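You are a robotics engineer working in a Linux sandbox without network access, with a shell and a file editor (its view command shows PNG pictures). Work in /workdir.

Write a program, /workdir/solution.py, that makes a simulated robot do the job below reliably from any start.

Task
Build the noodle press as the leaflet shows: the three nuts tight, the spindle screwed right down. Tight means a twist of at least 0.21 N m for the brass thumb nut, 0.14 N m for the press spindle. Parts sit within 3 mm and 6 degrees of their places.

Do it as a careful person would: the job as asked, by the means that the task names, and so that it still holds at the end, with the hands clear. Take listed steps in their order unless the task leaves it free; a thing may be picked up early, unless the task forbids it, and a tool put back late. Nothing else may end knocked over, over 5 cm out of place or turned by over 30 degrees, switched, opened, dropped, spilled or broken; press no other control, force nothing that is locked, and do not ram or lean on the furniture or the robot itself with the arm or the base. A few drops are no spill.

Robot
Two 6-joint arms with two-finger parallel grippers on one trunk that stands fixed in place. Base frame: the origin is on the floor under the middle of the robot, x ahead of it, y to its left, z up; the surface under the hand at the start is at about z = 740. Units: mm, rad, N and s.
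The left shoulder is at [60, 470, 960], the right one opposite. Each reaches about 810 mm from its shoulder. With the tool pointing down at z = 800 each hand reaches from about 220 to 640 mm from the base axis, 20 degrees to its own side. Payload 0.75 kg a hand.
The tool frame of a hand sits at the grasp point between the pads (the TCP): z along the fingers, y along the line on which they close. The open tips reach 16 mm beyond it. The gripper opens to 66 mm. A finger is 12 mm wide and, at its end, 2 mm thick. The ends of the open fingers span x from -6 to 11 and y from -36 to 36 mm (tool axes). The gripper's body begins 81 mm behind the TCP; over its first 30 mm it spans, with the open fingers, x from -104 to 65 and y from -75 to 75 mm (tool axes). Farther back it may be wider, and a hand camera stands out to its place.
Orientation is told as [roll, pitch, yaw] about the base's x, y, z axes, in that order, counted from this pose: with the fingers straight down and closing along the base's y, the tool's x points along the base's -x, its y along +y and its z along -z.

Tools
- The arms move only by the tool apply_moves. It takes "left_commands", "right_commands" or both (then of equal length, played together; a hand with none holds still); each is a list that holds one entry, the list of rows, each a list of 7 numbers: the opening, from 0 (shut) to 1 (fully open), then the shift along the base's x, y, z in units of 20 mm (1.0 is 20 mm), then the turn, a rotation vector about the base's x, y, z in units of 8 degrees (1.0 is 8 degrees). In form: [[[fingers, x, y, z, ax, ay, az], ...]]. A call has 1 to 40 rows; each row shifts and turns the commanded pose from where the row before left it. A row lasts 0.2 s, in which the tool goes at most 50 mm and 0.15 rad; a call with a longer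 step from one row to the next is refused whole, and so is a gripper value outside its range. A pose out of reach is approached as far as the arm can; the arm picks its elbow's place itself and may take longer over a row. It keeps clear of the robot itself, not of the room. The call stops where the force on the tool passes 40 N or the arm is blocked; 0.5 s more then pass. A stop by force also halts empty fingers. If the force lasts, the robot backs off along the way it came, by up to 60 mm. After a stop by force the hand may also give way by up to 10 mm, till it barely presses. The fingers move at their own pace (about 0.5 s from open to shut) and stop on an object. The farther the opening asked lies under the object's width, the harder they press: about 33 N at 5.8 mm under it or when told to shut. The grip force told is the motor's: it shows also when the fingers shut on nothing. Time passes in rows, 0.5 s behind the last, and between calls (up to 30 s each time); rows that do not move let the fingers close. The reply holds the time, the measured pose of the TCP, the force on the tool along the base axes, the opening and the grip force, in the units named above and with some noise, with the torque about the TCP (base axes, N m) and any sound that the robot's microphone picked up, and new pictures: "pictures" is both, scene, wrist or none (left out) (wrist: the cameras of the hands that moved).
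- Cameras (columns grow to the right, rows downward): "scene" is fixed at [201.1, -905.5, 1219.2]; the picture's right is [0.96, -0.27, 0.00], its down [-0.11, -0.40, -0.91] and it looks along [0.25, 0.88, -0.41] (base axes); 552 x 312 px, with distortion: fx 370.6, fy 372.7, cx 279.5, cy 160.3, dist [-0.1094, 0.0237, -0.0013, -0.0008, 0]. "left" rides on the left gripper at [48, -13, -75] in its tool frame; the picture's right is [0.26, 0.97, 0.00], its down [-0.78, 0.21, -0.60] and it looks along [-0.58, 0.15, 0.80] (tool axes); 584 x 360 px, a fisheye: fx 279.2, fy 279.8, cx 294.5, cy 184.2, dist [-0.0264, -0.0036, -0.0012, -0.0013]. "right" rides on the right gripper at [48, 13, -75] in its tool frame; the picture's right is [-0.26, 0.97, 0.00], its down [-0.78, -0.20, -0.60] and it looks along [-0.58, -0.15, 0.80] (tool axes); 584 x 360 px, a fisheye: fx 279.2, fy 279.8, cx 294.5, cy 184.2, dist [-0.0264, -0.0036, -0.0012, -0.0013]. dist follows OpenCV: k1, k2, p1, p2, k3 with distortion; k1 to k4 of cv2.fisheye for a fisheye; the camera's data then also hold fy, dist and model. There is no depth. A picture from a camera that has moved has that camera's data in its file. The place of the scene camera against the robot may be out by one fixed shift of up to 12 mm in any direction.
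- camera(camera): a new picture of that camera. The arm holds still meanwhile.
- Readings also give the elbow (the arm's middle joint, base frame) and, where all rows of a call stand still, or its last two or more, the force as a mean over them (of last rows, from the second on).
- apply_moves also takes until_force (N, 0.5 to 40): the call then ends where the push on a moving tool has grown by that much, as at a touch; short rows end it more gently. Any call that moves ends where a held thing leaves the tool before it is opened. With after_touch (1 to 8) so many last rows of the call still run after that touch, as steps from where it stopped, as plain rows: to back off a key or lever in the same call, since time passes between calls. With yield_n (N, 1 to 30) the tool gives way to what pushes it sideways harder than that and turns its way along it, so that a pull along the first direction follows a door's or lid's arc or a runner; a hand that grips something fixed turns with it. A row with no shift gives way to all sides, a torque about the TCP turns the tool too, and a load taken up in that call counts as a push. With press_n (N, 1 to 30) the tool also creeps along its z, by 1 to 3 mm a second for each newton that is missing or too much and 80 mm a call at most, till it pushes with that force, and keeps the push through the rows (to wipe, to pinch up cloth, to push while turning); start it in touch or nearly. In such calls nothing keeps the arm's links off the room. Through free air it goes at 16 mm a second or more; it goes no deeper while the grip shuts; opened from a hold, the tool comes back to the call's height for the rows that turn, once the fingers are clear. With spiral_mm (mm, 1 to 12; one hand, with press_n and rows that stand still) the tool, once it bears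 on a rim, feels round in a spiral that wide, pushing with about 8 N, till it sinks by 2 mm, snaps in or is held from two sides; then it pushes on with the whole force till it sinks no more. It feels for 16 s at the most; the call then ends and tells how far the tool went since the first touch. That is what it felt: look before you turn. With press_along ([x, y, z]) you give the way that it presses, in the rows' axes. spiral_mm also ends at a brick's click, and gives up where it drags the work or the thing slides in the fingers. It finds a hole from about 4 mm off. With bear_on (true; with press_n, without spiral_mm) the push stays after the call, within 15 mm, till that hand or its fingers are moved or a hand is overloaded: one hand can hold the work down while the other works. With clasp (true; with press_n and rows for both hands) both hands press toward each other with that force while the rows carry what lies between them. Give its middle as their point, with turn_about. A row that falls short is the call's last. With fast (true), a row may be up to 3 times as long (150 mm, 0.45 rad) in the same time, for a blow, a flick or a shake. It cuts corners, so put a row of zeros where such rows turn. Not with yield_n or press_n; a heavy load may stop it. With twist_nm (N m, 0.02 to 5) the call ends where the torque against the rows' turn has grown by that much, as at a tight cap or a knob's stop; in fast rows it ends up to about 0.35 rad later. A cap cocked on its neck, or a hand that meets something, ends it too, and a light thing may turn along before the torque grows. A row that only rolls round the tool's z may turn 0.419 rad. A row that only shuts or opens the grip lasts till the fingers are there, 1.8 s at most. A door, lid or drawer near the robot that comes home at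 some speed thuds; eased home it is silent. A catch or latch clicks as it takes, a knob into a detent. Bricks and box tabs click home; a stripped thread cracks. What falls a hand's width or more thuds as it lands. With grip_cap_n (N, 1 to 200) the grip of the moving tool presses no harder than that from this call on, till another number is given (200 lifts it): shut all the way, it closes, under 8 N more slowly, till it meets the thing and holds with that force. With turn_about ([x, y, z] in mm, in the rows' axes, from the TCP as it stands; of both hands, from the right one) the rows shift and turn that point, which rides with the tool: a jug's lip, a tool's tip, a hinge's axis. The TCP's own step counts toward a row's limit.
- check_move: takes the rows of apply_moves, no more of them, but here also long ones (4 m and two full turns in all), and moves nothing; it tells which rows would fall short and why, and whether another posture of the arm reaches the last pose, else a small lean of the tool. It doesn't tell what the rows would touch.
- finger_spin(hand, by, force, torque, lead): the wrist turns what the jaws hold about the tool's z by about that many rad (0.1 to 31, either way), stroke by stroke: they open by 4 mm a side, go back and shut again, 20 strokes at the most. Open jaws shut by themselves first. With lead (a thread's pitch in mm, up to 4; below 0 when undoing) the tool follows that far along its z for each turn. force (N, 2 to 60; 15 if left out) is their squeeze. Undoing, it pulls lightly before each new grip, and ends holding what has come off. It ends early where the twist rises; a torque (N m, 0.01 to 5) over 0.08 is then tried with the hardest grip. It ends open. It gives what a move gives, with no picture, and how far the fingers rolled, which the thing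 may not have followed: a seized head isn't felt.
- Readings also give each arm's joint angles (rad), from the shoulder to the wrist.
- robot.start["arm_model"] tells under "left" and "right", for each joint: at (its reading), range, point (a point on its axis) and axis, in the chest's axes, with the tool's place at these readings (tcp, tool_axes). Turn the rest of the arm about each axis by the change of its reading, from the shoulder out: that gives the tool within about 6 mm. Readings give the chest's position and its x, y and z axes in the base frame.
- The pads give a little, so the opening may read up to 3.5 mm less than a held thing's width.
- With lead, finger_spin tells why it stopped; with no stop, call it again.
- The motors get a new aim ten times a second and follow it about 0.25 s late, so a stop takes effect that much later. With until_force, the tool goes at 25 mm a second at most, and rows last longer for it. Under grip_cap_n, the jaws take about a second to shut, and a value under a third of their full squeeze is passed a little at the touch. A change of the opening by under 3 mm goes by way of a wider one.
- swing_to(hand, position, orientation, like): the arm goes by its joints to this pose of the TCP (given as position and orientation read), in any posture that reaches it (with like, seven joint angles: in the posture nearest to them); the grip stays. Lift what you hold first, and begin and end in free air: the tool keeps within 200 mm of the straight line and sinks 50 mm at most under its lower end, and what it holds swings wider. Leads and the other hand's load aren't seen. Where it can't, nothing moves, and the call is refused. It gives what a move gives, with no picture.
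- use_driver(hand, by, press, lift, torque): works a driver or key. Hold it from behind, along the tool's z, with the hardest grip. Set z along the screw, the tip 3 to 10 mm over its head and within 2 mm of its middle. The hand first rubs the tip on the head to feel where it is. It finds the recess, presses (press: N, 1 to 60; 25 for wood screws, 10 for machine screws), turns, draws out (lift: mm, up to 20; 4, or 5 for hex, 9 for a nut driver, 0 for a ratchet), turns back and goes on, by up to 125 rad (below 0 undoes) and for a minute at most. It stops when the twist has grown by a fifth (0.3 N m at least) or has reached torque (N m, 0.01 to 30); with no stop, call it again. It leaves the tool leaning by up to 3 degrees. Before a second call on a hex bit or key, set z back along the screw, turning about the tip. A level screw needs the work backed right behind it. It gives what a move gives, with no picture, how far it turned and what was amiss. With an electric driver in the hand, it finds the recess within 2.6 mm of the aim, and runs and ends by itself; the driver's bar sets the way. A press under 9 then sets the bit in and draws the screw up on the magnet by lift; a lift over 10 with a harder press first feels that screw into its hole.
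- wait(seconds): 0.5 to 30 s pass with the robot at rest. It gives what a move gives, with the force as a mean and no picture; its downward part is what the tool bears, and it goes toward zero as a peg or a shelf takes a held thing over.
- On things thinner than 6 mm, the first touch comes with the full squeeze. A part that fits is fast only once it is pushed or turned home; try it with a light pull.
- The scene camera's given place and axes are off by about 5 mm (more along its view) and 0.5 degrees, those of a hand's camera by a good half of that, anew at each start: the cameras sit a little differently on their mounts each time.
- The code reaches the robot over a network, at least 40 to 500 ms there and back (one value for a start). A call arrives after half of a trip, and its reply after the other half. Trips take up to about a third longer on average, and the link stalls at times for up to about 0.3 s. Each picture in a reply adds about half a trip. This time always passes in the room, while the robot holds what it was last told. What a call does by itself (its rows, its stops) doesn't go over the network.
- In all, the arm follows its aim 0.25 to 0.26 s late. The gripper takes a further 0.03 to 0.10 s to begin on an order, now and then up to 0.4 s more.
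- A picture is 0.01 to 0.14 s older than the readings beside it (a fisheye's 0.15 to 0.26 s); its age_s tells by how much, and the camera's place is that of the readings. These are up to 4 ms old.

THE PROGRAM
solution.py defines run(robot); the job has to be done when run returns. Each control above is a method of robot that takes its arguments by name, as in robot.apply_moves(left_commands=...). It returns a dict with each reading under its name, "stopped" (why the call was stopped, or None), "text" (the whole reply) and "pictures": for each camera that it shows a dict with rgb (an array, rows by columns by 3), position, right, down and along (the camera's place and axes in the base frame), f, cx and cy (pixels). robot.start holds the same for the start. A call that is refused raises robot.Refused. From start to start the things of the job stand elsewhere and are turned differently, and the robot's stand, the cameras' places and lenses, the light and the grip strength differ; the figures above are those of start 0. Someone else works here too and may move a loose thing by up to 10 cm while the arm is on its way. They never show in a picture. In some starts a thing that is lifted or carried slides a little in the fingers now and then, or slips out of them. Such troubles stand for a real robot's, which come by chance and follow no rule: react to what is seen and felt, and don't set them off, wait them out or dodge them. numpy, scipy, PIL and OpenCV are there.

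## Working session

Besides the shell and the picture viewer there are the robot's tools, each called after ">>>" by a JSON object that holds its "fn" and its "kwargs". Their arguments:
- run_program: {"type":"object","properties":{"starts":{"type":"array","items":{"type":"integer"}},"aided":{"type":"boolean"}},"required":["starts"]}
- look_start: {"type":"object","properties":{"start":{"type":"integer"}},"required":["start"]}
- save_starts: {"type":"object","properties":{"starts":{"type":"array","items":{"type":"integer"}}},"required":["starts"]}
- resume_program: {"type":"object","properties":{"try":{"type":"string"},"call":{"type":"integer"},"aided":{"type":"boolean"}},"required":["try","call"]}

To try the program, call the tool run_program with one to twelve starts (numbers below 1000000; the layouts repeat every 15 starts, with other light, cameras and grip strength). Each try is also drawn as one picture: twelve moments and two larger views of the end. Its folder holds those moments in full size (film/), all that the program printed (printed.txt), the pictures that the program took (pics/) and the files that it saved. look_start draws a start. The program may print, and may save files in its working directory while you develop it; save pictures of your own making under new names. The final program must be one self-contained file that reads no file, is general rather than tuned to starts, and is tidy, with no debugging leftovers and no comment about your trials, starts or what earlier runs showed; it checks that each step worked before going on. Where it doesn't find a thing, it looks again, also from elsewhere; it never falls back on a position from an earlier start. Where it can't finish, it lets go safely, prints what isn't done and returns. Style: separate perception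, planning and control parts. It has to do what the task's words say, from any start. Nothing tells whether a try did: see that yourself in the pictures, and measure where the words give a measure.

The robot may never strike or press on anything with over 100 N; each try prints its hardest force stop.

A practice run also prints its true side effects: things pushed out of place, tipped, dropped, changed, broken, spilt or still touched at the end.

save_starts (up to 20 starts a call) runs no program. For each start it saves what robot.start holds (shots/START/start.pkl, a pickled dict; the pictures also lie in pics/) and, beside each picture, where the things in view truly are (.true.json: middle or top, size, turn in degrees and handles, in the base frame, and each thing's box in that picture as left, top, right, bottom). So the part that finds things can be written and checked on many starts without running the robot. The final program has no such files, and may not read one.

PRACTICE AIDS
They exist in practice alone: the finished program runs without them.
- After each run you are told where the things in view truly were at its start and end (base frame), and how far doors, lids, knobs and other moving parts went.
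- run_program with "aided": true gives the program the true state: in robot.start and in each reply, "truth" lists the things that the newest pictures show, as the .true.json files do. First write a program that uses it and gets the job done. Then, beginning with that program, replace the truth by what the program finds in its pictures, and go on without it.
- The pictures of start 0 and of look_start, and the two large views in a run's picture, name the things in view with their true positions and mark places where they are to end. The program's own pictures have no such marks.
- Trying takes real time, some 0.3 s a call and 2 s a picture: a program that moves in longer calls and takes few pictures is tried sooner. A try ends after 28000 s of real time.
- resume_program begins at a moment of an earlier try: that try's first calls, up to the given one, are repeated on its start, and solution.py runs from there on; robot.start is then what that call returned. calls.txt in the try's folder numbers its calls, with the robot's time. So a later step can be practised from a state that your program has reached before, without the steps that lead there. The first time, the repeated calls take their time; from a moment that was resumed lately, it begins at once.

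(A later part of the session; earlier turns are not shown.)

```bash
cd /workdir && cat src/42_drag.py src/50_control.py
```

```text
# ======================================================================================
# Planning: drawing the foot near enough for an upright hand to turn the nuts and the spindle
# ======================================================================================

NUT_REACH, SPINDLE_REACH = 570.0, 559.0
FOOT_GYRATION, DRAG_LAG = 60.0, 50.0
Drag = collections.namedtuple("Drag", "hand rod tool shift track")


def overreach(centres, yaws, margin=0.0):
    """How far beyond an upright hand's reach the worst of the nuts and the spindle is, for poses of the foot."""
    def distance(points):
        return np.min([length(points - SHOULDER[hand][:2]) for hand in HANDS], 0)

    angles = np.add.outer([heading(spoke[:3, 0]) for spoke in SPOKES], yaws)
    rods = centres + ROD_CIRCLE * np.stack([np.cos(angles), np.sin(angles)], -1)
    return np.maximum(0, np.maximum(distance(rods).max(0) - NUT_REACH, distance(centres) - SPINDLE_REACH) + margin)


def trailed(centre, pin, shifts, count=12):
    """The tracks of the foot's centre, and how far it turns, when a rod is moved by each of the shifts."""
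    angles, tracks = np.full(len(shifts), heading(pin - centre)), []
    for done in np.arange(1, count + 1) / count:
        angles = angles + ROD_CIRCLE * (np.cos(angles) * shifts[:, 1] - np.sin(angles) * shifts[:, 0]) / count / (ROD_CIRCLE ** 2 + FOOT_GYRATION ** 2)
        tracks.append(pin + done * shifts - ROD_CIRCLE * np.stack([np.cos(angles), np.sin(angles)], 1))
    return np.stack(tracks, 1), angles - heading(pin - centre)


def board_gap(boards, points):
    local = [abs(carried(inverse(board.T), points @ np.eye(2, 3))[..., :2]) - BOARD_HALF for board in boards]
    return np.min([length(np.maximum(p, 0)) for p in local], 0)


def next_drag(planner, farthest=np.inf):
    """The pull at a rod that brings the foot best within reach; None if it is, and no farther than that from either arm."""
    scene = planner.scene
    centre, yaw = scene.foot.T[:2, 3], heading(scene.foot.T[:3, 0])
    if overreach(centre, yaw) == 0 and all(length(centre - SHOULDER[hand][:2]) < farthest for hand in HANDS):
        return None
    shifts, options = grid(np.arange(-200, 41, 8), span(96, 8)), []
    for index, rod in enumerate(RODS):
        tracks, turns = trailed(centre, (scene.foot.T @ rod)[:2, 3], shifts)
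        ends, gaps = tracks[:, -1], board_gap(scene.boards, tracks) - FOOT_RADIUS
        cost = 0.25 * overreach(ends, yaw + turns, 10.0) + 0.01 * length(shifts)
        cost += sum((np.maximum(0, length(ends - SHOULDER[hand][:2]) - 560) / 80) ** 2 for hand in HANDS)
        cost += 0.5 * np.maximum(0, min(12, board_gap(scene.boards, centre) - FOOT_RADIUS) - gaps.min(1))
        cost += 0.2 * np.maximum(0, scene.low[0] + FOOT_RADIUS + 20 - ends[:, 0])
        options += [(cost[i], (index, np.r_[shifts[i], 0], np.vstack([centre, tracks[i]]))) for i in np.argsort(cost)[:12]]
    cloud = scene.cloud(without=scene.loose)

    def judge(option):
        index, shift, track = option
        pin = scene.foot.T @ RODS[index]
        stack = [part.skin for part in scene.foot.riders if part.kind is not NUT]
        tips = max([TABLE_Z + 85] + [points[length(points[:, :2] - pin[:2, 3]) < 16, 2].max(initial=0) + 4 for points in stack])
        holds = []
        for hand, grip, T in itertools.product(HANDS, grips_at((0, 0, 0), Y, 8, [6], leans=LEANS[:7]), alike_poses(CUP, upright(pin, tips), 0)):
            tool = T @ grip.tool
            cost = planner.effort(hand, tool, shifted(tool, Z * (TABLE_Z + ROD_TOP + 20 - tips))) + 1.5 * (1 - (unit(shift) @ tool[:3, 1]) ** 2)
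            if cost < np.inf:
                holds.append((cost + planner.effort(hand, shifted(tool, shift + DRAG_LAG * unit(shift)), shifted(tool, shift + Z * 90)), (hand, tool)))
        return cheapest(holds, lambda hold: (tightness(hand_shape(50).clearance(hold[1], cloud)), Drag(hold[0], index, hold[1], shift, track)))

    drag = cheapest(options, judge)[1]
    if drag is None:
        raise Setback("no way to draw the foot nearer")
    return drag


def swept_ground(drag):
    """Points on the ground that the foot passes over."""
    return (drag.track[:, None] + np.vstack([circle(48) * r for r in (FOOT_RADIUS, 60, 25)])[:, :2]).reshape(-1, 2)


def clearing_carry(planner, drag):
    """A carry that takes a loose part out of the foot's way, or None if the way is free."""
    ground = swept_ground(drag)
    tree = cKDTree(ground)
    blocking = [part for part in planner.scene.loose if tree.query(part.skin[:, :2])[0].min() < 18 and part.skin[:, 2].min() < BOARD_Z - 3]
    if not blocking:
        return None
    carry = planner.move_aside(blocking, ground)
    if carry is None:
        raise Setback("no way to clear the foot's way")
    return carry


# ======================================================================================
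# Control: rows for soft arms
# ======================================================================================

FRICTION_LAG = np.array([5, 10, 8.5, 2.5, 2.5, 5.5]) * 1e-3
DITHER = np.outer([2, -2, 1.5, -1.5, 1, -1, 0], FRICTION_LAG * [1, 1, -1, 1, -1, 1])
ROW_TURN, ROW_SHIFT, ROW_ROLL, ROWS_PER_CALL = 0.14, 46.0, 0.41, 40


def sag(q):
    """How far the joints hang below their command under the arm's own weight."""
    fore = q[1] + q[2]
    hand = math.sin(fore) * math.cos(q[4]) + math.cos(fore) * math.sin(q[4]) * math.cos(q[3])
    elbow = 5.0 * math.sin(fore) + 0.9 * hand
    return np.array([0, 8.4 * math.sin(q[1] + ELBOW_BEND) + elbow, elbow, 0, 0, 0]) * 2e-3


def eased(count):
    t = np.arange(1, count + 1) / count
    return t if count < 3 else 0.4 * t + 0.3 * (1 - np.cos(np.pi * t))


class Arm:
    """One arm. `goal` is where its joints are meant to be, `q` where they were read, `twist` the torque against driving a screw."""

    def __init__(self, robot, hand):
        self.robot, self.hand = robot, hand
        self.calibration = Calibration(hand, robot.start)
        self.opening, self.load, self.in_hand, self.parked = FULL_OPENING, None, None, False
        self.read(robot.start)
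        self.rebase()

    def read(self, reply):
        self.q = joint_reading(reply, self.hand)
        self.width = reply[self.hand + "_gripper_width"]
        self.twist = -float(np.dot(reply[self.hand + "_wrist_torque"], pose_reading(reply, self.hand)[:3, 2]))

    def rebase(self, limp=False):
        """Takes up the command where a stop has left it."""
        self.goal, self.trim = self.q, np.zeros(6)
        self.command = forward(self.hand, self.q if limp else self.q - sag(self.q))[2]
        self.sent = self.goal, self.command

    def rewind(self):
        """Forgets rows that were made but never sent."""
        self.goal, self.command = self.sent

    @property
    def tool(self):
        return self.calibration.tool(self.q)

    @property
    def aim(self):
        return self.calibration.tool(self.goal)

    @property
    def roll(self):
        """The last joint's goal, which falls as a screw is driven home."""
        return SIDE[self.hand] * self.goal[5]

    @property
    def outwards(self):
        """The level directions away from the shoulder and across that, and the upward one."""
        return rot_z(heading(self.aim[:3, 3] - SHOULDER[self.hand])).T

    @property
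    def miss(self):
        return twist_between(self.aim, self.tool)

    def row(self, twist=np.zeros(6)):
        self.command = nudged(self.command, twist)
        return np.r_[self.opening / FULL_OPENING, twist[3:] / 20, np.degrees(twist[:3]) / 8].tolist()

    def rows_toward(self, q):
        """Rows to the command that holds the joints at q; it is kept in reach, since the robot would cut it short."""
        trimmed = backward(self.hand, nudged(forward(self.hand, q - sag(q))[2], self.trim))
        twist = twist_between(self.command, forward(self.hand, np.clip(q if trimmed is None else trimmed, *JOINT_RANGE))[2])
        count = 1 + int(max(length(twist[:3]) / ROW_TURN, length(twist[3:]) / ROW_SHIFT))
        return [self.row(twist / count) for _ in range(count)]

    def rows_along(self, path):
        """Rows that lead each joint along the path by as much as its friction holds it back."""
        rows = []
        for q in path:
            rows += self.rows_toward(q + FRICTION_LAG * np.clip((q - self.goal) / 0.002, -1, 1))
            self.goal = q
        return rows

    def rows_rest(self):
        """Rows that drop that lead, so that a shake leaves the joints where they are."""
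        return self.rows_toward(self.goal)

    def rows_dither(self):
        """Rows that shake the joints free of their friction."""
        return [row for offset in DITHER for row in self.rows_toward(self.goal + offset)] + [self.row()]

    def rows_wiggle(self, radius):
        """Rows that rub the load round while it bears on something, against the outward push that comes with bearing."""
        rows = self.rows_rest()
        centre = self.command[:3, 3] - self.outwards[0] * 0.25 * max(0.0, self.miss[5])
        for t in np.linspace(0, 1, 13)[1:]:
            point = centre + radius * math.sin(np.pi * t) ** 0.6 * rot_z(2 * TURN * t)[:, 0]
            rows.append(self.row(np.r_[0, 0, 0, point - self.command[:3, 3]]))
        return rows

    def path_through(self, stations):
        """Evenly paced joint angles from the goal through the stations."""
        corners = np.array([self.goal, *stations])
        fine = np.concatenate([np.linspace(a, b, 8, endpoint=False) for a, b in zip(corners, corners[1:])] + [corners[-1:]])
        poses = [forward(self.hand, q)[2] for q in fine]
        steps = np.array([twist_between(a, b) for a, b in zip(poses, poses[1:])])
        time = np.r_[0, np.cumsum(np.maximum(length(steps[:, :3]) / 0.095, length(steps[:, 3:]) / 32) + 1e-6)]
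        moments = eased(int(time[-1]) + 1) * time[-1]
        return np.stack([np.interp(moments, time, column) for column in fine.T], 1)

    def path_to(self, target, pace):
        """Joint angles along the straight line to a tool pose."""
        start = self.aim
        twist = twist_between(start, target)
        count = 1 + int(max(length(twist[:3]) / 0.06, length(twist[3:]) / pace))
        path = [self.calibration.joints(nudged(start, twist * t)) for t in eased(count)]
        if any(q is None for q in path):
            raise Setback("a pose lies out of reach")
        return path

    def rows_line(self, target, pace=16.0):
        return self.rows_along(self.path_to(target, pace))

    def rows_up(self, rise, pace=12.0):
        """Rows that lift the tool straight up, as far as the arm reaches."""
        path = [self.calibration.joints(shifted(self.aim, Z * rise * t)) for t in eased(1 + int(rise / pace))] if rise > 0 else []
        return self.rows_along(itertools.takewhile(lambda q: q is not None and q[2] > 0.3, path))

    def go(self, rows, hold=0):
        """Plays rows that nothing is meant to stop."""
        stopped = play({self: rows + [self.row()] * hold})
        if stopped:
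            raise Setback("the %s arm was %s" % (self.hand, stopped))

    def travel(self, rows):
        """Plays rows through free air, where a wide miss tells that the command is not what it was thought to be."""
        self.go(rows, hold=1)
        if length(self.miss[3:]) > 25:
            self.rebase()

    def ease_off(self):
        """Takes back most of a downward push, with no lead that would lift the load."""
        q = self.calibration.joints(shifted(self.aim, Z * (self.miss[5] - 4)))
        if self.miss[5] > 6 and q is not None:
            self.goal = q
            self.go(self.rows_rest(), hold=1)

    def feel_down(self, farthest):
        """Sinks till the tool or its load meets something."""
        count = 1 + int(farthest / 5)
        play({self: [self.row(np.r_[0, 0, 0, -Z * farthest / count]) for _ in range(count)]}, until_force=12)
        self.rebase(limp=True)

    def settle(self, rows=(), tolerance=0.6, rounds=3):
        """Plays the rows, then trims the command till the readings meet the goal."""
        rows = list(rows)
        for _ in range(rounds):
            self.go(rows + self.rows_dither())
            miss, rows = self.miss, []
            aside = miss[3:] + (np.cross(miss[:3], self.tool[:3, :3] @ self.in_hand[:3, 3]) if self.load else 0)
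            if length(aside[:2]) < tolerance and abs(miss[5]) < 1.5 + tolerance and length(miss[:3]) < 0.012 * tolerance:
                break
            limit = np.repeat([0.05, 12.0], 3)
            self.trim = np.clip(self.trim - miss * [0.8, 0.8, 0.8, 1, 1, 0.7], -limit, limit)

    def nestle(self, rounds):
        """Settles where the fingers may touch something, and forgets the trim that this took."""
        trim = self.trim
        self.settle(tolerance=1.4, rounds=rounds)
        self.trim = trim

    def set_opening(self, opening):
        self.opening = min(max(opening, 0.0), FULL_OPENING)
        self.go([self.row()])

    def close_on(self, width):
        """Shuts the fingers, and tells whether they hold something of that width."""
        self.set_opening(0)
        return self.holds(width)

    def holds(self, width):
        return max(1.0, width - 4.5) < self.width < width + 3.0

    def rows_roll(self, angle, pace=ROW_ROLL):
        """Rows that turn the last joint alone; a positive angle drives a screw home."""
        count = 1 + int(abs(angle) / pace)
        self.goal = self.goal + [0, 0, 0, 0, 0, -SIDE[self.hand] * angle]
        return [self.row(np.r_[self.command[:3, 2] * angle / count, 0, 0, 0]) for _ in range(count)]

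    def look(self):
        picture = self.robot.camera(camera=self.hand)["pictures"][self.hand]
        return View(picture, self.calibration, self.q, self.width)


def play(rows, **options):
    """Sends the rows of one or both arms; returns why they were stopped, or None."""
    robot, count = next(iter(rows)).robot, max(len(r) for r in rows.values())
    rows = {arm: r + [arm.row()] * (count - len(r)) for arm, r in rows.items()}
    for first in range(0, count, ROWS_PER_CALL):
        commands = {arm.hand + "_commands": [r[first:first + ROWS_PER_CALL]] for arm, r in rows.items()}
        try:
            reply = robot.apply_moves(**commands, **options)
        except robot.Refused as refusal:
            reply = {**robot.wait(seconds=0.5), "stopped": "refused: %s" % refusal}
        stopped = reply["stopped"] or ("led out of its reach" if "out of reach" in reply["text"] else None)
        for arm in rows:
            arm.read(reply)
            arm.sent = arm.goal, arm.command
            if stopped:
                arm.rebase(limp="now the measured one" in stopped)
        if stopped:
            return stopped
    return None
```

```bash
cd /workdir && cat src/60_job.py
```

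```text
# ======================================================================================
# The job
# ======================================================================================

# Places from which the left hand looks at the table, as x, y, z, lean and roll; the right hand's are their mirror images.
STATIONS = [(500, 560, 980, 0.1, 1.4), (420, 560, 980, -0.15, 2.0), (520, 400, 980, 0.35, 2.7), (430, 300, 1000, 0.0, 1.4),
            (290, 390, 1000, -0.15, 0.0), (560, 210, 990, 0.45, -2.7), (400, 10, 990, 0.45, -2.7), (390, 130, 1000, 0.0, -1.4),
            (270, 170, 1000, -0.15, 0.0)]
PARKED = (330, 420, 1030, 0.0, 0.0)
PATIENCE = 22
# The places at which a part is tried in its seat, as steps away from the shoulder and sideways; a push drifts outward.
PECKS = np.array(sorted(grid(span(4, 2), span(3.4, 1.7), [0]), key=length)[:13]) - 0.5 * X

# The heights are those of the part's underside above the table when it is home, and of the TCP above that underside.
# A stroke ends where the twist has grown by `stop`; `tight` is the twist that the task asks for.
Thread = collections.namedtuple("Thread", "pitch home tcp width opening period lift stop tight")
THREADS = {NUT: Thread(1.25, 135.0, 21.0, 28.0, 48.0, 0.1, 8.0, 0.19, 0.21),
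           SPINDLE: Thread(1.5, 122.0, 58.0, 21.8, 38.0, np.pi, 29.0, 0.145, 0.14)}
AIMED_TWIST, TWIST_DOUBT = 0.32, 0.06


def station_pose(hand, x, y, z, lean, roll):
    return outward(hand, np.array([x, y * SIDE[hand], z], float), lean, roll * SIDE[hand])


class Job:
    def __init__(self, robot):
        self.arms = {hand: Arm(robot, hand) for hand in HANDS}
        self.scene = self.planner = self.focus = None
        self.tight, self.surveys, self.drags, self.burdened = [], 0, 0, 0

    # ---------------------------------------------------------------- getting about

    def rows_to(self, arm, tool):
        """Rows that take a hand to a pose by a clear way, once the other arm is out of it."""
        end = arm.calibration.joints(tool)
        if end is None:
            raise Setback("a pose lies out of reach")
        rows, arm.parked = [], False
        for q in route(self.scene, arm.calibration, arm.goal, end, max(arm.opening, arm.width), arm.load, arm.in_hand):
            rows += arm.rows_along(arm.path_through([q])) if abs(q - arm.goal).max() > 1e-6 else []
        return rows

    def park(self, arm):
        if not arm.parked:
            arm.travel(self.rows_to(arm, station_pose(arm.hand, *PARKED)))
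            arm.parked = True

    def call_up(self, hand, opening):
        """Gives the table over to one arm, and opens its fingers."""
        self.park(self.arms[HANDS[hand == HANDS[0]]])
        arm = self.arms[hand]
        arm.opening = opening
        return arm

    def withdraw(self, arm, opening, part):
        """Lets go of a part and draws the fingers off it."""
        arm.set_opening(opening)
        arm.load = None
        arm.go(arm.rows_line(hover_over(arm.aim, part), pace=10), hold=2)

    # ---------------------------------------------------------------- looking

    def tour(self):
        """Views of the whole table from both hands, each time from slightly other places."""
        if self.scene:
            for arm in self.arms.values():
                self.park(arm)
        other = np.array([25 * math.sin(2.1 * self.surveys), 30 * math.sin(4 * self.surveys), 0, 0, 0])
        self.surveys += 1
        views = []
        for pair in zip(STATIONS, STATIONS[::-1]):
            rows = {}
            for arm, station in zip(self.arms.values(), pair):
                arm.opening, arm.parked = FULL_OPENING, False
                q = backward(arm.hand, station_pose(arm.hand, *(station + other)))
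                rows[arm] = arm.rows_along(arm.path_through([q])) + [arm.row()]
            if play(rows):
                raise Setback("the arms were stopped while looking round")
            views += [arm.look() for arm in rows]
        return views

    def glance(self, point):
        """A few views of one place from the nearest hand."""
        arm = self.call_up(nearest_hand(point), FULL_OPENING)

        def remoteness(station):
            camera = station_pose(arm.hand, *station) @ arm.calibration.mount()
            return length(point - camera[:3, 3]) / max(0.05, unit(point - camera[:3, 3]) @ camera[:3, 2]) ** 3

        views = []
        for station in sorted(sorted(STATIONS, key=remoteness)[:4], key=lambda station: station[4]):
            arm.travel(self.rows_to(arm, station_pose(arm.hand, *station)))
            views.append(arm.look())
        return views

    def survey(self):
        if self.scene is None:
            self.scene = Scene(self.tour())
            self.planner = Planner(self.scene, {hand: arm.calibration for hand, arm in self.arms.items()})
        else:
            self.scene.review(self.tour(), self.planner.likely_places())

    def find_foot_in(self, view):
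        scene = self.scene
        if scene.track_foot([view]) < FAINTLY_SEEN and len(view.edges(scene.foot, scene.things)[0]) > 80:
            raise Setback("the press foot is not where it was")

    # ---------------------------------------------------------------- taking and putting

    def take(self, arm, carry):
        part, grip = carry.part, carry.grip
        part.T, self.focus = carry.take.T, carry.part.middle
        arm.settle(self.rows_to(arm, hover_over(part.T @ grip.tool, part)), rounds=1)
        for _ in range(3):
            before = part.middle
            if self.scene.track_part([arm.look()], part) < CLEARLY_SEEN:
                raise Setback("the %s is not where it was" % part.kind.name)
            arm.settle(arm.rows_line(hover_over(part.T @ grip.tool, part)), tolerance=1.2, rounds=2)
            if length(part.middle - before) < 5:
                break
        arm.go(arm.rows_line(shifted(part.T @ grip.tool, -Z), pace=8), hold=3)
        if length(arm.miss[3:5]) > 2.5 or arm.miss[5] > 2.5:
            arm.nestle(2)
        if part.kind is HOLDER:
            arm.go(arm.rows_line(shifted(arm.aim, -Z * 3.5), pace=2), hold=1)
        if not arm.close_on(grip.width):
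            self.withdraw(arm, carry.take.opening, part)
            raise Setback("the fingers missed the %s" % part.kind.name)
        arm.load, arm.in_hand = part, inverse(grip.tool)

    def rows_lift(self, arm):
        """Rows that lift the load off any peg; first it is drawn out from under the holder, or levelled so as not to jam on the rods."""
        T, kind, rows = arm.aim @ arm.in_hand, arm.load.kind, []
        outward = (carried(T, kind.middle) - self.scene.foot.middle) * [1, 1, 0]
        on_press, beyond = length(outward) < FOOT_RADIUS - 10, FOOT_RADIUS + kind.reach - length(outward)
        if self.scene.mounted(HOLDER) and T[2, 3] < BOARD_Z + 30 and beyond > 0:
            rows, on_press = arm.rows_up(12) + arm.rows_line(shifted(arm.aim, unit(outward) * beyond)), False
            T = arm.aim @ arm.in_hand
        elif on_press and kind in SNUG_PARTS and 0.03 < tilt_of(T) < 0.35:
            T = levelled(kind, T)
            rows = arm.rows_line(T @ inverse(arm.in_hand), pace=4)
        return rows + arm.rows_up((TABLE_Z + ROD_TOP + 14 if on_press else BOARD_Z + 36) - carried(T, kind.hull)[:, 2].min())

    def sight_load(self, arm):
        """Looks at the load, and measures how it sits in the fingers."""
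        view, part = arm.look(), arm.load
        part.T = view.tool @ arm.in_hand
        if self.scene.track_held(view, part, arm.in_hand) > FAINTLY_SEEN:
            arm.in_hand = inverse(view.tool) @ part.T
        else:
            part.T = view.tool @ arm.in_hand
        return view

    def set_down(self, arm, spot, width):
        """Sets the load on the ground in the pose given."""
        part = arm.load
        arm.settle(self.rows_lift(arm) + self.rows_to(arm, shifted(spot, Z * 24) @ inverse(arm.in_hand)), rounds=1)
        self.focus = spot[:3, 3]
        self.sight_load(arm)
        tool = squared_up(part.T, spot, 0) @ inverse(arm.in_hand)
        arm.settle(arm.rows_line(shifted(tool, Z * 12)), tolerance=1.5, rounds=2)
        arm.go(arm.rows_line(shifted(tool, -Z * 3), pace=4), hold=3)
        if arm.miss[5] > 13:
            raise Setback("the %s does not get down to the ground" % part.kind.name)
        part.T = tool @ arm.in_hand
        self.withdraw(arm, width + 2 * RELEASE_GAP + 4, part)
        if self.scene.track_part([arm.look()], part) < FAINTLY_SEEN:
            raise Setback("the %s did not stay where it was set down" % part.kind.name)

    def over_seat(self, arm, step, key, height):
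        """The tool pose that holds the load over its seat, with its underside at that height above the table."""
        T = squared_up(arm.aim @ arm.in_hand, self.planner.seat_pose(step, key), seat_spokes(step))
        return T @ pose(p=Z * (height - step.rest)) @ inverse(arm.in_hand)

    def sight_seat(self, arm, step, key):
        """Looks at the load and its seat; returns the twist that would bring the one into the other."""
        view = self.sight_load(arm)
        self.find_foot_in(view)
        for guide in self.scene.mounted(step.guide):
            self.scene.track([view], guide, IN_ITS_SEAT, 2.0)
        return twist_between(arm.load.T, squared_up(arm.load.T, self.planner.seat_pose(step, key), seat_spokes(step)))

    def line_up(self, arm, step, key, height):
        """Brings the load over its seat till the picture shows it near."""
        for _ in range(4):
            gap = self.sight_seat(arm, step, key)
            if length(gap[3:5]) < 4.5 and length(gap[:3]) < 0.06:
                return
            arm.settle(arm.rows_line(self.over_seat(arm, step, key, height)), tolerance=1.0, rounds=2)

    def enter(self, arm, step, key, grip):
        """Gets the load's first millimetres into its seat, trying places round about where it is blocked."""
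        aim_off = np.zeros(3)
        for peck in PECKS:
            self.line_up(arm, step, key, step.entry + LOOKING_GAP)
            if tilt_of(arm.in_hand @ grip.tool) > 0.12:
                T = self.over_seat(arm, step, key, step.rest) @ arm.in_hand
                self.planner.check_room(arm.hand, arm.load, Grip(inverse(arm.in_hand), grip.width), step, T)
            aside = aim_off if step.kind is DISH else peck @ arm.outwards
            arm.settle(arm.rows_line(shifted(self.over_seat(arm, step, key, step.entry + 7), aside), pace=6), tolerance=0.6, rounds=4)
            if self.push_in(arm, step, key):
                return
            aim_off = np.clip(aim_off + 0.6 * (self.planner.seat_pose(step, key) - arm.load.T)[:3, 3] * [1, 1, 0], -4, 4)
            arm.go(arm.rows_up(step.probe + LOOKING_GAP, pace=6), hold=2)
        raise Setback("the %s does not go into its place" % step.kind.name)

    def push_in(self, arm, step, key):
        """Pushes the load down, wiggling it while it is caught on the way in; tells whether it has entered."""
        arm.go(arm.rows_line(shifted(arm.aim, -Z * (7 + step.probe)), pace=3), hold=2)
        for radius in (3.5, 5.0, 6.0):
            if arm.miss[5] > 4.5 and step.kind is not DISH:
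                arm.go(arm.rows_wiggle(radius), hold=2)
            self.sight_seat(arm, step, key)
            depths = entry_depths(step, arm.load.T, self.planner.seat_pose(step, key))
            if depths.min() > 3.0 or depths.max() < 1.3 or arm.miss[5] < 4.5:
                break
        return depths.min() > 3.0

    def lower(self, arm, step, key, drop):
        """Slides the load down its guide, a stretch at a time, as far as it goes with a light push."""
        first, last = step.entry - step.probe, step.rest + (drop or -2.5)
        for height in np.linspace(first, last, 2 + int((first - last) / 18))[1:] if step.rest < first else ():
            if step.kind is CUP and height < step.rest + 6:
                arm.settle(arm.rows_line(self.over_seat(arm, step, key, step.rest + 6), pace=9), tolerance=0.8, rounds=2)
            arm.go(arm.rows_line(self.over_seat(arm, step, key, height), pace=9), hold=2)
            for radius in (4.0, 5.5):
                if arm.miss[5] > 7:
                    arm.go(arm.rows_wiggle(radius), hold=2)
            if arm.miss[5] > 12:
                break
        arm.ease_off()

    def mount(self, arm, step, put, grip):
        """Puts the load into its seat."""
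        part, key = arm.load, put.seat
        above = max(step.entry, ROD_TOP) + LOOKING_GAP
        arm.settle(self.rows_lift(arm) + self.rows_to(arm, shifted(put.T, Z * (above - step.rest)) @ inverse(arm.in_hand)), rounds=1)
        self.focus = self.scene.foot.middle
        if step.entry < ROD_TOP:
            self.line_up(arm, step, key, above)
            arm.settle(arm.rows_line(self.over_seat(arm, step, key, step.entry + LOOKING_GAP)), rounds=1)
        self.enter(arm, step, key, grip)
        self.lower(arm, step, key, put.drop)
        part.T = arm.tool @ arm.in_hand
        self.withdraw(arm, grip.width + 2 * RELEASE_GAP, part)
        self.check_seat(arm, part, step, key)

    def check_seat(self, arm, part, step, key):
        view, released = arm.look(), part.T
        part.T = squared_up(released, self.planner.seat_pose(step, key), seat_spokes(step))
        self.find_foot_in(view)
        seat = squared_up(released, self.planner.seat_pose(step, key), seat_spokes(step))
        score = self.scene.track_seated(view, part, seat, max(0, released[2, 3] - seat[2, 3]) + 6)
        if score < FAINTLY_SEEN or not self.adopt(part, step, seat):
            raise Setback("the %s does not sit in its place" % part.kind.name)

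    def adopt(self, part, step, seat):
        """Counts a part as mounted if it lies in the seat."""
        if part.kind is not step.kind or not sits(step, part.T, seat):
            return False
        T = squared_up(part.T, seat, seat_spokes(step))
        part.T = shifted(T, (part.T - T)[:3, 3] * [1, 1, 0] * (step.entry < ROD_TOP))
        self.scene.loose.remove(part)
        self.scene.foot.riders.append(part)
        return True

    def carry_out(self, carry):
        """Takes a part and puts it down; the way of holding it counts as a failure till that has worked."""
        way = carry.part.kind, carry.hand, carry.grip.lean
        self.planner.failures[way] += 1
        arm = self.call_up(carry.hand, carry.take.opening)
        self.take(arm, carry)
        if carry.step is SET_DOWN:
            self.set_down(arm, carry.put.T, carry.grip.width)
        else:
            self.mount(arm, carry.step, carry.put, carry.grip)
        self.planner.failures[way] -= 1

    # ---------------------------------------------------------------- drawing the foot nearer

    def draw_foot(self, drag):
        arm, foot, rod = self.call_up(drag.hand, 40.0), self.scene.foot, RODS[drag.rod]
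        self.focus, self.drags = foot.middle, self.drags + 1
        rise = Z * (TABLE_Z + ROD_TOP + 36 - drag.tool[2, 3])
        expected = (foot.T @ rod)[:3, 3]
        arm.settle(self.rows_to(arm, shifted(drag.tool, rise)), rounds=1)
        self.find_foot_in(arm.look())
        pin = (foot.T @ rod)[:3, 3]
        tool = shifted(drag.tool, (pin - expected) * [1, 1, 0])
        arm.settle(arm.rows_line(shifted(tool, rise)), tolerance=1.5, rounds=2)
        arm.go(arm.rows_line(tool), hold=2)
        arm.set_opening(0)
        held = arm.width > 3
        moved = self.pull(arm, tool, drag.shift) if held else np.zeros(3)
        arm.set_opening(40.0)
        arm.go(arm.rows_line(shifted(arm.aim, rise)), hold=2)
        turn = trailed(foot.T[:2, 3], pin[:2], moved[None, :2])[1][0]
        if self.scene.follow_foot(arm.look(), rod, pin + moved, turn) < FAINTLY_SEEN or not held:
            raise Setback("the press foot did not follow the hand")

    def pull(self, arm, tool, shift):
        """Draws a held rod along, leading it by as much as the soft arm lags; returns how far it came."""
        moved, lag = np.zeros(3), np.zeros(3)
        for _ in range(9):
            if (shift - moved) @ unit(shift) < 5:
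                break
            stretch = unit(shift - moved) * min(40.0, length(shift - moved))
            arm.go(arm.rows_line(shifted(tool, moved + stretch + lag), pace=7), hold=2)
            moved, lag = (arm.tool - tool)[:3, 3] * [1, 1, 0], -arm.miss[3:] * [1, 1, 0]
            lag = unit(lag) * min(length(lag), DRAG_LAG)
        arm.go(arm.rows_line(shifted(tool, moved)) + arm.rows_dither())
        return moved

    # ---------------------------------------------------------------- screwing

    def sight_screw(self, arm, part):
        """Looks at a nut or the spindle; returns how far it still is above its home."""
        view, foot, home = arm.look(), self.scene.foot, THREADS[part.kind].home
        self.find_foot_in(view)
        local = inverse(foot.T) @ part.T
        lowest = foot.T @ shifted(local, Z * (home - local[2, 3]))
        if self.scene.track_screw(view, part, lowest) < FAINTLY_SEEN:
            foot.riders.remove(part)
            raise Setback("the %s is not on its thread" % part.kind.name)
        return (inverse(foot.T) @ part.T)[2, 3] - home

    def screw(self, part):
        """Turns a nut or the spindle home and tightens it."""
        thread = THREADS[part.kind]
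        hand, tool = self.planner.turning_pose(part, thread)
        arm = self.call_up(hand, thread.opening)
        self.focus = self.scene.foot.middle
        arm.settle(self.rows_to(arm, hover_over(tool, part)), rounds=1)
        left = self.sight_screw(arm, part)
        for _ in range(3):
            tool = self.planner.turning_pose(part, thread, [hand])[1]
            arm.settle(arm.rows_along(arm.path_through([arm.calibration.joints(hover_over(tool, part))])), tolerance=1.0)
            self.straddle(arm, arm.rows_line(tool, pace=8))
            twist = self.tighten(arm, thread) if self.turn_home(arm, thread, left) else 0.0
            self.withdraw(arm, thread.opening, part)
            left = self.sight_screw(arm, part)
            if left < 3.2 and twist >= thread.tight + TWIST_DOUBT:
                print("A %s is home, tightened with %.2f N m." % (part.kind.name, twist))
                self.tight.append(part)
                return
        raise Setback("the %s does not go home" % part.kind.name)

    def straddle(self, arm, rows):
        """Brings the open fingers round a screw's head."""
        arm.go(rows + [arm.row()] + arm.rows_rest())
        if length(arm.miss[3:5]) > 3.0 or abs(arm.miss[5]) > 2.8:
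            arm.nestle(3)

    def turn_home(self, arm, thread, left):
        """Turns stroke by stroke till the twist rises, and tells whether it did; ends with open fingers at a stroke's start."""
        met = False
        while not met and left > -5 and arm.close_on(thread.width):
            first, goal, trim = arm.roll, arm.goal, arm.trim
            stroke = first + ROLL_LIMIT - 0.1
            free = min(stroke, max(0.0, left - 1.5) / thread.pitch * TURN)
            arm.go(arm.rows_line(shifted(arm.aim, -Z * (6.0 if left > 7 else 3.0))))
            rows = (arm.rows_roll(free) if free else []) + (arm.rows_roll(stroke - free, 0.2) if free < stroke else [])
            stopped = play({arm: rows}, twist_nm=thread.stop)
            if stopped and "torque" not in stopped:
                raise Setback("the %s arm was %s" % (arm.hand, stopped))
            met, arm.goal, arm.trim = bool(stopped), np.r_[goal[:5], arm.goal[5]], trim
            sink = (first - arm.roll) / TURN * thread.pitch
            arm.go(arm.rows_rest())
            arm.set_opening(thread.opening)
            back = (ROLL_LIMIT - 0.1 - arm.roll) // thread.period * thread.period
            lift = thread.lift * (back > 0)
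            rows = arm.rows_line(shifted(arm.aim, Z * (lift - min(sink, max(left, 0.0)))), pace=12) + arm.rows_rest() + arm.rows_roll(-back)
            self.straddle(arm, rows + (arm.rows_line(shifted(arm.aim, -Z * lift), pace=12) if lift else []))
            left -= sink
        return met

    def tighten(self, arm, thread):
        """Winds on a little at a time while the grip holds; returns the twist that the screw bore, beyond the wrist's own friction."""
        arm.go(arm.rows_roll(0.06), hold=3)
        friction, twist = max(arm.twist, 0.0), 0.0
        if arm.close_on(thread.width):
            while twist < AIMED_TWIST and arm.roll > 0.3 - ROLL_LIMIT and arm.width > thread.width - 2.8:
                arm.go(arm.rows_roll(np.clip(0.6 * (AIMED_TWIST - twist), 0.04, 0.15), 0.08), hold=3)
                twist = max(twist, arm.twist - friction)
        return twist

    # ---------------------------------------------------------------- the order of things

    def next_step(self):
        """Does the next piece of the job."""
        scene, planner = self.scene, self.planner
        for step in STEPS:
            seats = planner.open_seats(step)
            slack = [part for part in scene.mounted(step.kind) if step.kind in THREADS and part not in self.tight]
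            if seats or slack:
                break
        if scene.missing and self.surveys < 3 or seats and not any(part.kind is step.kind for part in scene.loose):
            self.focus = None
            raise Setback("not found: " + ", ".join(kind.name for kind in scene.missing))
        drag = next_drag(planner, np.inf if self.drags else 720.0)
        carry = clearing_carry(planner, drag) if drag else planner.next_carry(step) if seats else None
        if carry:
            self.carry_out(carry)
        elif drag:
            self.draw_foot(drag)
        else:
            self.screw(slack[0])

    def free_hand(self, arm):
        """Empties a hand after a setback and lifts it clear."""
        part = arm.load
        arm.rewind()
        held = part and arm.width > 1.0
        self.burdened += bool(held)
        if held and self.burdened < 4:
            part.T, width = arm.tool @ arm.in_hand, arm.width
            self.set_down(arm, self.planner.spot_for_load(arm.hand, part, Grip(inverse(arm.in_hand), width, 0)), width)
        elif not arm.parked:
            if held:
                arm.feel_down(carried(arm.tool @ arm.in_hand, part.kind.hull)[:, 2].min() - TABLE_Z + 5)
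            if part:
                self.scene.loose.remove(part)
                arm.load, self.focus = None, arm.tool[:3, 3] * [1, 1, 0] + Z * BOARD_Z
            arm.set_opening(max(arm.opening, arm.width + 10))
            lifted = raised(arm.calibration, arm.goal, 40)
            arm.go(arm.rows_along(arm.path_through([arm.goal if lifted is None else lifted])))

    def recover(self):
        """Empties the hands and looks anew, first at the place of the trouble, then everywhere."""
        if self.scene:
            for arm in self.arms.values():
                self.free_hand(arm)
        focus, self.focus, self.burdened = self.focus, None, 0
        if focus is not None:
            self.scene.review(self.glance(focus), self.planner.likely_places(), focus, 190.0)
        if focus is None or self.scene.missing:
            self.survey()
        for (step, seat), part in itertools.product(self.planner.next_seats(), list(self.scene.loose)):
            self.adopt(part, step, seat)

    def undone(self):
        mounted = self.scene.foot.riders if self.scene else []
        return ["%s a %s" % (verb, kind.name) for verb, kinds, done in (("place", PARTS, mounted), ("tighten", THREADS, self.tight))
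                for kind in kinds for _ in range(kind.count - sum(part.kind is kind for part in done))]

    def run(self):
        """Works on till the job is done, or till it has not got any further for a long while."""
        action, least, patience = self.recover, np.inf, PATIENCE
        while self.undone() and patience:
            try:
                action()
                action = self.next_step
            except Setback as setback:
                print("Setback:", setback)
                action = self.recover
            left = len(self.undone())
            least, patience = min(least, left), PATIENCE if left < least else patience - 1
        self.finish()

    def finish(self):
        """Leaves both hands empty and clear of the press, and tells how the job stands."""
        for arm in self.arms.values() if self.scene else ():
            for attempt in range(5):
                try:
                    if attempt or self.undone():
                        self.free_hand(arm)
                    self.park(arm)
                    break
                except Setback as setback:
                    print("While clearing the %s hand: %s" % (arm.hand, setback))
        print("Not done: " + "; ".join(self.undone()) if self.undone() else "The noodle press is built.")


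def run(robot):
    Job(robot).run()
```

```bash
cd /workdir && export OPENBLAS_NUM_THREADS=1 && cat tools/build.py && cat dev/instr.py && (for a in "1 1 0" "3 2 1" "10 3 1"; do echo "== $a"; timeout 200 python tools/mock.py $a 2>&1 | tail -8; done) > /tmp/m1.txt & (cd /workdir && export OPENBLAS_NUM_THREADS=1; for a in "14 4 1" "7 5 1" "12 6 1"; do echo "== $a"; timeout 200 python tools/mock.py $a 2>&1 | tail -8; done) > /tmp/m2.txt; wait; cat /tmp/m1.txt /tmp/m2.txt
```

```text
"""build.py [final | dev [RUN CALL] [+extra.py]]"""
import sys,glob,pickle,zlib,base64,re
src=''.join(open(f).read() for f in sorted(glob.glob('/workdir/src/*.py')))
a=[x for x in sys.argv[1:] if x[0]!='+']; extra=[x[1:] for x in sys.argv[1:] if x[0]=='+']
if a[0]=='dev':
    res=''
    if len(a)>1:
        D=pickle.load(open('/workdir/runs/%s/state_%04d.pk'%(a[1],int(a[2])),'rb')); D['n']=int(a[2])
        f=open('/workdir/runs/%s/log.pk'%a[1],'rb'); L=[]
        while True:
            try: L.append(pickle.load(f)[2])
            except Exception: break
        first=int(open('/workdir/runs/%s/trace.txt'%a[1]).readline().split()[0])
        last={}
        for r in L[:D['n']-first+1]: last.update({k:v for k,v in r.items() if k.startswith(('left_','right_'))})
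        D['last']=last
        res=base64.b64encode(zlib.compress(pickle.dumps(D))).decode()
    src+=''.join(open('/workdir/dev/%s.py'%n).read() for n in ('log','state','instr'))+'_RESUME = %r\n'%res+''.join(open(e).read() for e in extra)
compile(src,'solution.py','exec')
open('/workdir/solution.py','w').write(src); print(len(src.splitlines()),'lines')


# ---- development instrumentation
import base64 as _b64, zlib as _zlib
np.set_printoptions(suppress=True, linewidth=220, precision=1)
_R = [None]; _F = open("trace.txt", "w"); _cpu = [_time.process_time()]
_NAMES = {'iron press foot':FOOT,'catch dish':DISH,'long steel sleeve':LONG_SLEEVE,'short black sleeve':SHORT_SLEEVE,'red cup holder':HOLDER,'brass noodle cup':CUP,'piston':PISTON,'blue bridge':BRIDGE,'brass thumb nut':NUT,'press spindle':SPINDLE}
def _say(*a):
    r = _R[0]; print("%4d %6.1f" % (r.n, r.t), *a, file=_F, flush=True)
def _v(x, d=1): return "(" + ",".join("%.*f" % (d, t) for t in x) + ")"
def _tw(t): return _v(t[3:]) + _v(np.degrees(t[:3]))
def _true(thing):
    best = None
    for t in _R[0].truth or []:
        if _NAMES.get(t["name"]) is thing.kind:
            c = np.array(t["centre"], float)
            if thing.kind in (HOLDER, BRIDGE): c = c - rot_z(np.radians(t["yaw"])) @ [0, 17.6, 0]
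            d = thing.middle - c
            if best is None or length(d) < length(best[0]): best = d, t
    return "" if best is None else " err%s t%s" % (_v(best[0]), best[1]["tilt"])
def _wrap(cls, name, before=None, after=None):
    f = getattr(cls, name)
    def g(*a, **k):
        if before: before(*a, **k)
        r = f(*a, **k)
        if after: after(r, *a, **k)
        return r
    setattr(cls, name, g)
_lean = lambda T: round(np.degrees(np.arccos(min(1, -T[2, 2]))))
def _th(t): return "%s %s t%.1f" % (t.kind.name, _v(t.middle), np.degrees(tilt_of(t.T))) + _true(t)
_wrap(Scene, "track", after=lambda r, s, views, thing, *a, **k: _say("    track %.2f" % r, _th(thing)))
_wrap(Scene, "track_held", after=lambda r, s, view, part, in_hand, *a: _say("    held %.2f" % r, _th(part), "slid", _tw(twist_between(in_hand, inverse(view.tool) @ part.T))))
_wrap(Scene, "track_seated", after=lambda r, s, view, part, seat, *a: _say("    seated %.2f" % r, _th(part), "gap", _tw(twist_between(seat, part.T))))
_wrap(Scene, "track_screw", after=lambda r, s, view, part, lowest: _say("    screw %.2f" % r, _th(part), "gap", _tw(twist_between(lowest, part.T))))
_wrap(Scene, "sighting_over", after=lambda r, s, views, kind, seat, *a: _say("    hint %.2f" % r[0], _th(r[1]), "gap", _tw(twist_between(seat, r[1].T))))
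_wrap(Job, "tighten", before=lambda s, arm, *a: _TW.clear(), after=lambda r, s, arm, *a: _say("   tighten %.2f" % r, " ".join(_TW), "miss", _tw(arm.miss)))
_TW = []
_wrap(Arm, "read", after=lambda r, s, reply: _TW.append("%.2f:%.2f:%.1f" % (SIDE[s.hand] * s.q[5], s.twist, s.width)))
_wrap(Job, "pull", after=lambda r, s, arm, tool, shift: _say("   pulled", _v(r), "of", _v(shift)))
_wrap(Job, "sight_seat", after=lambda r, s, arm, *a: _say("   seat gap", _tw(r), "miss", _tw(arm.miss), "w%.1f" % arm.width))
_wrap(Job, "carry_out", before=lambda s, c: _say("CARRY", c.hand, _th(c.part), "lean %d>%d" % (_lean(c.take.T @ c.grip.tool), _lean(c.put.T @ c.grip.tool)), "w%.0f" % c.grip.width, "to", _v(c.put.T[:3, 3], 0), "DOWN" * (c.step is SET_DOWN), "drop", c.put.drop))
_wrap(Job, "draw_foot", before=lambda s, d: _say("DRAG", d.hand, d.rod, _v(d.shift), _v(d.track[-1])))
_wrap(Job, "screw", before=lambda s, p: _say("SCREW", _th(p)))
_wrap(Job, "recover", before=lambda s: _say("RECOVER", s.focus), after=lambda r, s: [_say("   known", _th(t)) for t in s.scene.foot.group + s.scene.loose])
_wrap(Job, "push_in", before=lambda s, arm, *a: _say("  push, miss", _tw(arm.miss)))
_wrap(Job, "enter", before=lambda s, *a: _say("  enter"), after=lambda r, s, *a: _say("  entered"))
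_wrap(Arm, "close_on", after=lambda r, s, w: _say("   close", r, "w%.1f" % s.width, "miss", _tw(s.miss)))
_wrap(Arm, "rows_wiggle", before=lambda s, *a: _say("   wiggle, miss", _tw(s.miss)))
_wrap(Job, "withdraw", before=lambda s, arm, *a: _say("   let go, miss", _tw(arm.miss), "w%.1f" % arm.width))
_wrap(Setback, "__init__", before=lambda s, *a: _say("!! SETBACK", *a))
_play = play
def play(rows, **options):
    r = _play(rows, **options)
    if options: _say("   stroke", [("%.2f" % a.roll, "%.2f" % a.twist, "w%.1f" % a.width, _tw(a.miss)) for a in rows], options)
    if r: _say("   stopped:", r, ["%.2f" % a.twist for a in rows], options)
    return r
def _snapshot(job):
    D = dumpstate(job.scene, {h: a.calibration for h, a in job.arms.items()})
    for h in D["C"]:
        p = D["C"][h]["picture"]; D["C"][h]["picture"] = {**p, "rgb": cv2.imencode(".jpg", np.asarray(p["rgb"]))[1]}
    D["arms"] = {h: {k: v for k, v in vars(a).items() if k not in ("robot", "calibration", "load")} for h, a in job.arms.items()}
    D["job"] = {k: v for k, v in vars(job).items() if k not in ("arms", "scene", "planner", "tight", "recover")}
    D["tight"] = [job.scene.foot.riders.index(p) for p in job.tight if p in job.scene.foot.riders]
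    _pickle.dump(D, open("state_%04d.pk" % _R[0].n, "wb"))
    _say("state, cpu %.0f" % (_time.process_time() - _cpu[0]))
_wrap(Job, "next_step", before=_snapshot)
def run(robot):
    r = _R[0] = _Logged(robot)
    try:
        if _RESUME:
            D = _pickle.loads(_zlib.decompress(_b64.b64decode(_RESUME)))
            scene, C = loadstate(D)
            r.start = {**robot.start, "pictures": {h: C[h].picture for h in HANDS}}
            if "left_position" not in r.start: r.start.update(D["last"])
            job = Job(r); job.scene = scene; r.n = D["n"]
            for h, a in job.arms.items(): vars(a).update(D["arms"][h]); a.calibration = C[h]; a.sent = a.goal, a.command
            vars(job).update(D["job"]); job.planner = Planner(scene, C); job.tight = [scene.foot.riders[i] for i in D["tight"]]
            recover = job.recover
            def first(): job.recover = recover
            job.recover = first
        else:
            job = Job(r)
        _HOOK(job)
        job.run()
    except Exception:
        _tb.print_exc(); _say(_tb.format_exc()); print(_tb.format_exc()[-900:])
    import resource; _say("END cpu %.0f" % _time.process_time(), "rss", resource.getrusage(0).ru_maxrss // 1024)
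def _HOOK(job): pass
== 1 1 0
A brass thumb nut is home, tightened with 0.34 N m.
A brass thumb nut is home, tightened with 0.36 N m.
A brass thumb nut is home, tightened with 0.37 N m.
A press spindle is home, tightened with 0.36 N m.
The noodle press is built.
sim 1036 s, 467 calls, cpu 48
== 3 2 1
Setback: the left arm was stopped by force
Setback: the left arm was stopped by force
Setback: the left arm was stopped by force
Setback: the left arm was stopped by force
Setback: the left arm was stopped by force
A press spindle is home, tightened with 0.46 N m.
The noodle press is built.
sim 2606 s, 1010 calls, cpu 64
== 10 3 1
Setback: the right arm was stopped by force
Setback: the right arm was stopped by force
Setback: the right arm was stopped by force
Setback: the right arm was stopped by force
Setback: the right arm was stopped by force
Setback: the arms were stopped while looking round
Not done: place a press spindle; tighten a brass thumb nut; tighten a press spindle
sim 3141 s, 1122 calls, cpu 129
== 14 4 1
Setback: the right arm was stopped by force
Setback: the right arm was stopped by force
Setback: the right arm was stopped by force
Setback: the right arm was stopped by force
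Setback: the right arm was stopped by force
A press spindle is home, tightened with 0.43 N m.
The noodle press is built.
sim 3701 s, 1327 calls, cpu 118
== 7 5 1
Setback: the right arm was stopped by force
A brass thumb nut is home, tightened with 0.37 N m.
A brass thumb nut is home, tightened with 0.43 N m.
Setback: the right arm was stopped by force
Setback: the right arm was stopped by force
A press spindle is home, tightened with 0.36 N m.
The noodle press is built.
sim 2764 s, 984 calls, cpu 153
== 12 6 1
Setback: the right arm was stopped by force
Setback: the right arm was stopped by force
A brass thumb nut is home, tightened with 0.48 N m.
Setback: the right arm was stopped by force
Setback: the right arm was stopped by force
A press spindle is home, tightened with 0.33 N m.
The noodle press is built.
sim 2820 s, 1114 calls, cpu 90
```

```bash
cd /workdir && export OPENBLAS_NUM_THREADS=1 && cat tools/mock.py | head -120; cat tools/plansim.py
```

```text
"""mock.py LAYOUT SEED TROUBLE : runs the job's logic against an ideal robot with random troubles"""
import sys
lay,seed,trouble=int(sys.argv[1]),int(sys.argv[2]),float(sys.argv[3])
exec(open('/workdir/tools/dev.py').read())
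rng=np.random.default_rng(seed)
S,C=loadstate(pickle.load(open('/tmp/s_%d.pk'%(30+lay),'rb')))
start=readlog('/workdir/runs/019_start60')[0][2]; start={**start,'pictures':{h:picture(p) for h,p in start['pictures'].items()}}
class Mock:
    class Refused(Exception): pass
    def __init__(s):
        s.start=start; s.T={h:pose_reading(start,h) for h in HANDS}; s.w={h:66. for h in HANDS}; s.t=0; s.n=0; s.strokes=0
        for h in HANDS: q=joint_reading(start,h); s.T[h]=forward(h,q-sag(q))[2]
    def reply(s,stopped=None,up=0):
        r={'stopped':stopped,'text':'','time_s':s.t}
        for h in HANDS:
            q=backward(h,shifted(s.T[h],Z*up))
            if q is None: print('UNREACHABLE',h,s.T[h][:3,3]); q=job.arms[h].goal
            q=q+sag(q); q[5]=job.arms[h].goal[5]+wrapped(q[5]-job.arms[h].goal[5]); T=forward(h,q)[2]
            r.update({h+'_position':T[:3,3],h+'_orientation':Rotation.from_matrix(T[:3,:3]@TOOL_DOWN).as_euler('xyz'),h+'_joint angles':np.insert(q,2,0),h+'_gripper_width':s.w[h],h+'_wrist_torque':-T[:3,2]*rng.uniform(0,.5)*(s.w[h]<30)})
        return r
    def apply_moves(s,left_commands=None,right_commands=None,**o):
        s.n+=1
        for h,c in (('left',left_commands),('right',right_commands)):
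            if c:
                assert 1<=len(c[0])<=40
                for r in c[0]:
                    r=np.array(r); tw=np.r_[np.radians(r[4:]*8),r[1:4]*20]; roll=length(np.cross(unit(tw[:3]),s.T[h][:3,2]))<1e-3 and length(tw[3:])<1e-6
                    assert 0<=r[0]<=1 and length(tw[3:])<=50 and length(tw[:3])<=(0.419 if roll else 0.15),r
                    s.T[h]=nudged(s.T[h],tw); s.w[h]=r[0]*66 if r[0]>0 else (s.w[h] if s.w[h]<60 and getattr(s,'shut'+h,0) else want[0]); setattr(s,'shut'+h,r[0]==0)
                s.t+=len(c[0])*.2+.5
        if 'twist_nm' in o:
            s.strokes+=1
            if s.strokes%7==0: return s.reply('the torque grew')
        if rng.random()<trouble*0.03: return s.reply('stopped by force')
        return s.reply(up=rng.choice([0,6,9,14],p=[1-trouble*.6,trouble*.3,trouble*.2,trouble*.1]))
    def wait(s,seconds): return s.reply()
    def camera(s,camera): return {'pictures':start['pictures']}
want=[8.]
_c=Arm.close_on
def close_on(s,w): want[0]=w-.5; return _c(s,w)
Arm.close_on=close_on
Scene.track=lambda s,*a,**k:0.1 if rng.random()<trouble*.02 else .7
def held(s,view,part,in_hand,scope=1):
    part.T=shifted(view.tool@in_hand,Z*(7 if rng.random()<trouble*.2 else 0)); return .7
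Scene.track_held=held
Scene.track_seated=lambda s,*a:.7
def ts(s,view,part,lowest):
    part.T=shifted(lowest,Z*(1.5 if hasattr(part,'seen') else 9)); part.seen=1; return .7
Scene.track_screw=ts
def ff(s,view,rod,pin,turn):
    s.foot.move_to(pose(rot_z(turn)@(s.foot.T@rod)[:3,:3],(*pin[:2],TABLE_Z))@inverse(rod)); return .7
Scene.follow_foot=ff
def review(s,*a):
    for k in s.missing: s.loose.append(Thing(k,job.planner.free_spots(Thing(k,np.eye(4)),['right'])[0]))
Scene.review=review
R=Mock(); job=Job(R); job.scene=S
for h in HANDS: C[h].picture=start['pictures'][h]; job.arms[h].calibration=C[h]
job.planner=Planner(S,C); t0=time.time(); job.run(); print('sim %.0f s, %d calls, cpu %.0f'%(R.t,R.n,time.time()-t0))
exec(open('/workdir/tools/dev.py').read())
ab=lambda k:k.name.split()[-1][:3] if 'sleeve' not in k.name else k.name[0].upper()
lean=lambda T:round(np.degrees(np.arccos(min(1,-T[2,2]))))
def cc(P,c):
    cl=P.scene.cloud([c.part]); tk=c.take.T@c.grip.tool; tp=c.put.T@c.grip.tool
    return c.grip.cost+P.judge_take(c.part,c.grip,c.take.T,cl)[0]+P.judge_put(c.hand,c.part,c.grip,c.step,c.put.T,0,cl)[0]+P.effort(c.hand,tk,tk)+P.effort(c.hand,tp,tp)
def show(P,c,t0,cost=None):
    tk=c.take.T@c.grip.tool; tp=c.put.T@c.grip.tool
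    cal=P.calibrations[c.hand]
    route(P.scene,cal,cal.joints(shifted(tk,Z*40)),cal.joints(shifted(tp,Z*(LOOKING_GAP+(c.step.entry if c.step is SET_DOWN else ROD_TOP)-c.step.rest))),c.grip.width,c.part,inverse(c.grip.tool))
    return ' %s:%s%d>%d%s%s'%(ab(c.part.kind),c.hand[0],lean(tk),lean(tp),'d%d'%c.put.drop if c.put.drop else '','@%d,%d'%tuple(c.put.T[:2,3])+'~'*int(c.put.T[2,2]<.5) if c.step is SET_DOWN else '')+'(%.0f)'%cc(P,c)+('[%ds]'%(time.time()-t0) if time.time()-t0>12 else '')
for n in map(int,sys.argv[1:]):
    S,C=loadstate(pickle.load(open('/tmp/s_%d.pk'%(30+n),'rb'))); P=Planner(S,C); o='%d:'%n; T0=time.time()
    try:
        for _ in range(12):
            t0=time.time(); d=next_drag(P,np.inf if 'DRAG' in o else 720)
            if not d: break
            c=clearing_carry(P,d)
            if c: o+=show(P,c,t0); c.part.T=c.put.T; continue
            pin=(S.foot.T@RODS[d.rod])[:2,3]; tr,tu=trailed(S.foot.T[:2,3],pin,d.shift[None,:2])
            S.foot.move_to(pose(rot_z(tu[0])@S.foot.T[:3,:3],(*tr[0,-1],740))); o+=' DRAG%s%d(%d,%d)->(%d,%d)'%(d.hand[0],lean(d.tool),*d.shift[:2],*tr[0,-1])
        for step in STEPS:
            for _ in range(10):
                if not P.open_seats(step): break
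                t0=time.time(); c=P.next_carry(step); o+=show(P,c,t0); c.part.T=c.put.T
                if c.step is step: S.loose.remove(c.part); S.foot.riders.append(c.part)
    except Setback as e: o+=' !!! '+str(e)
    print(o,'(%d s)'%(time.time()-T0),flush=True)
```

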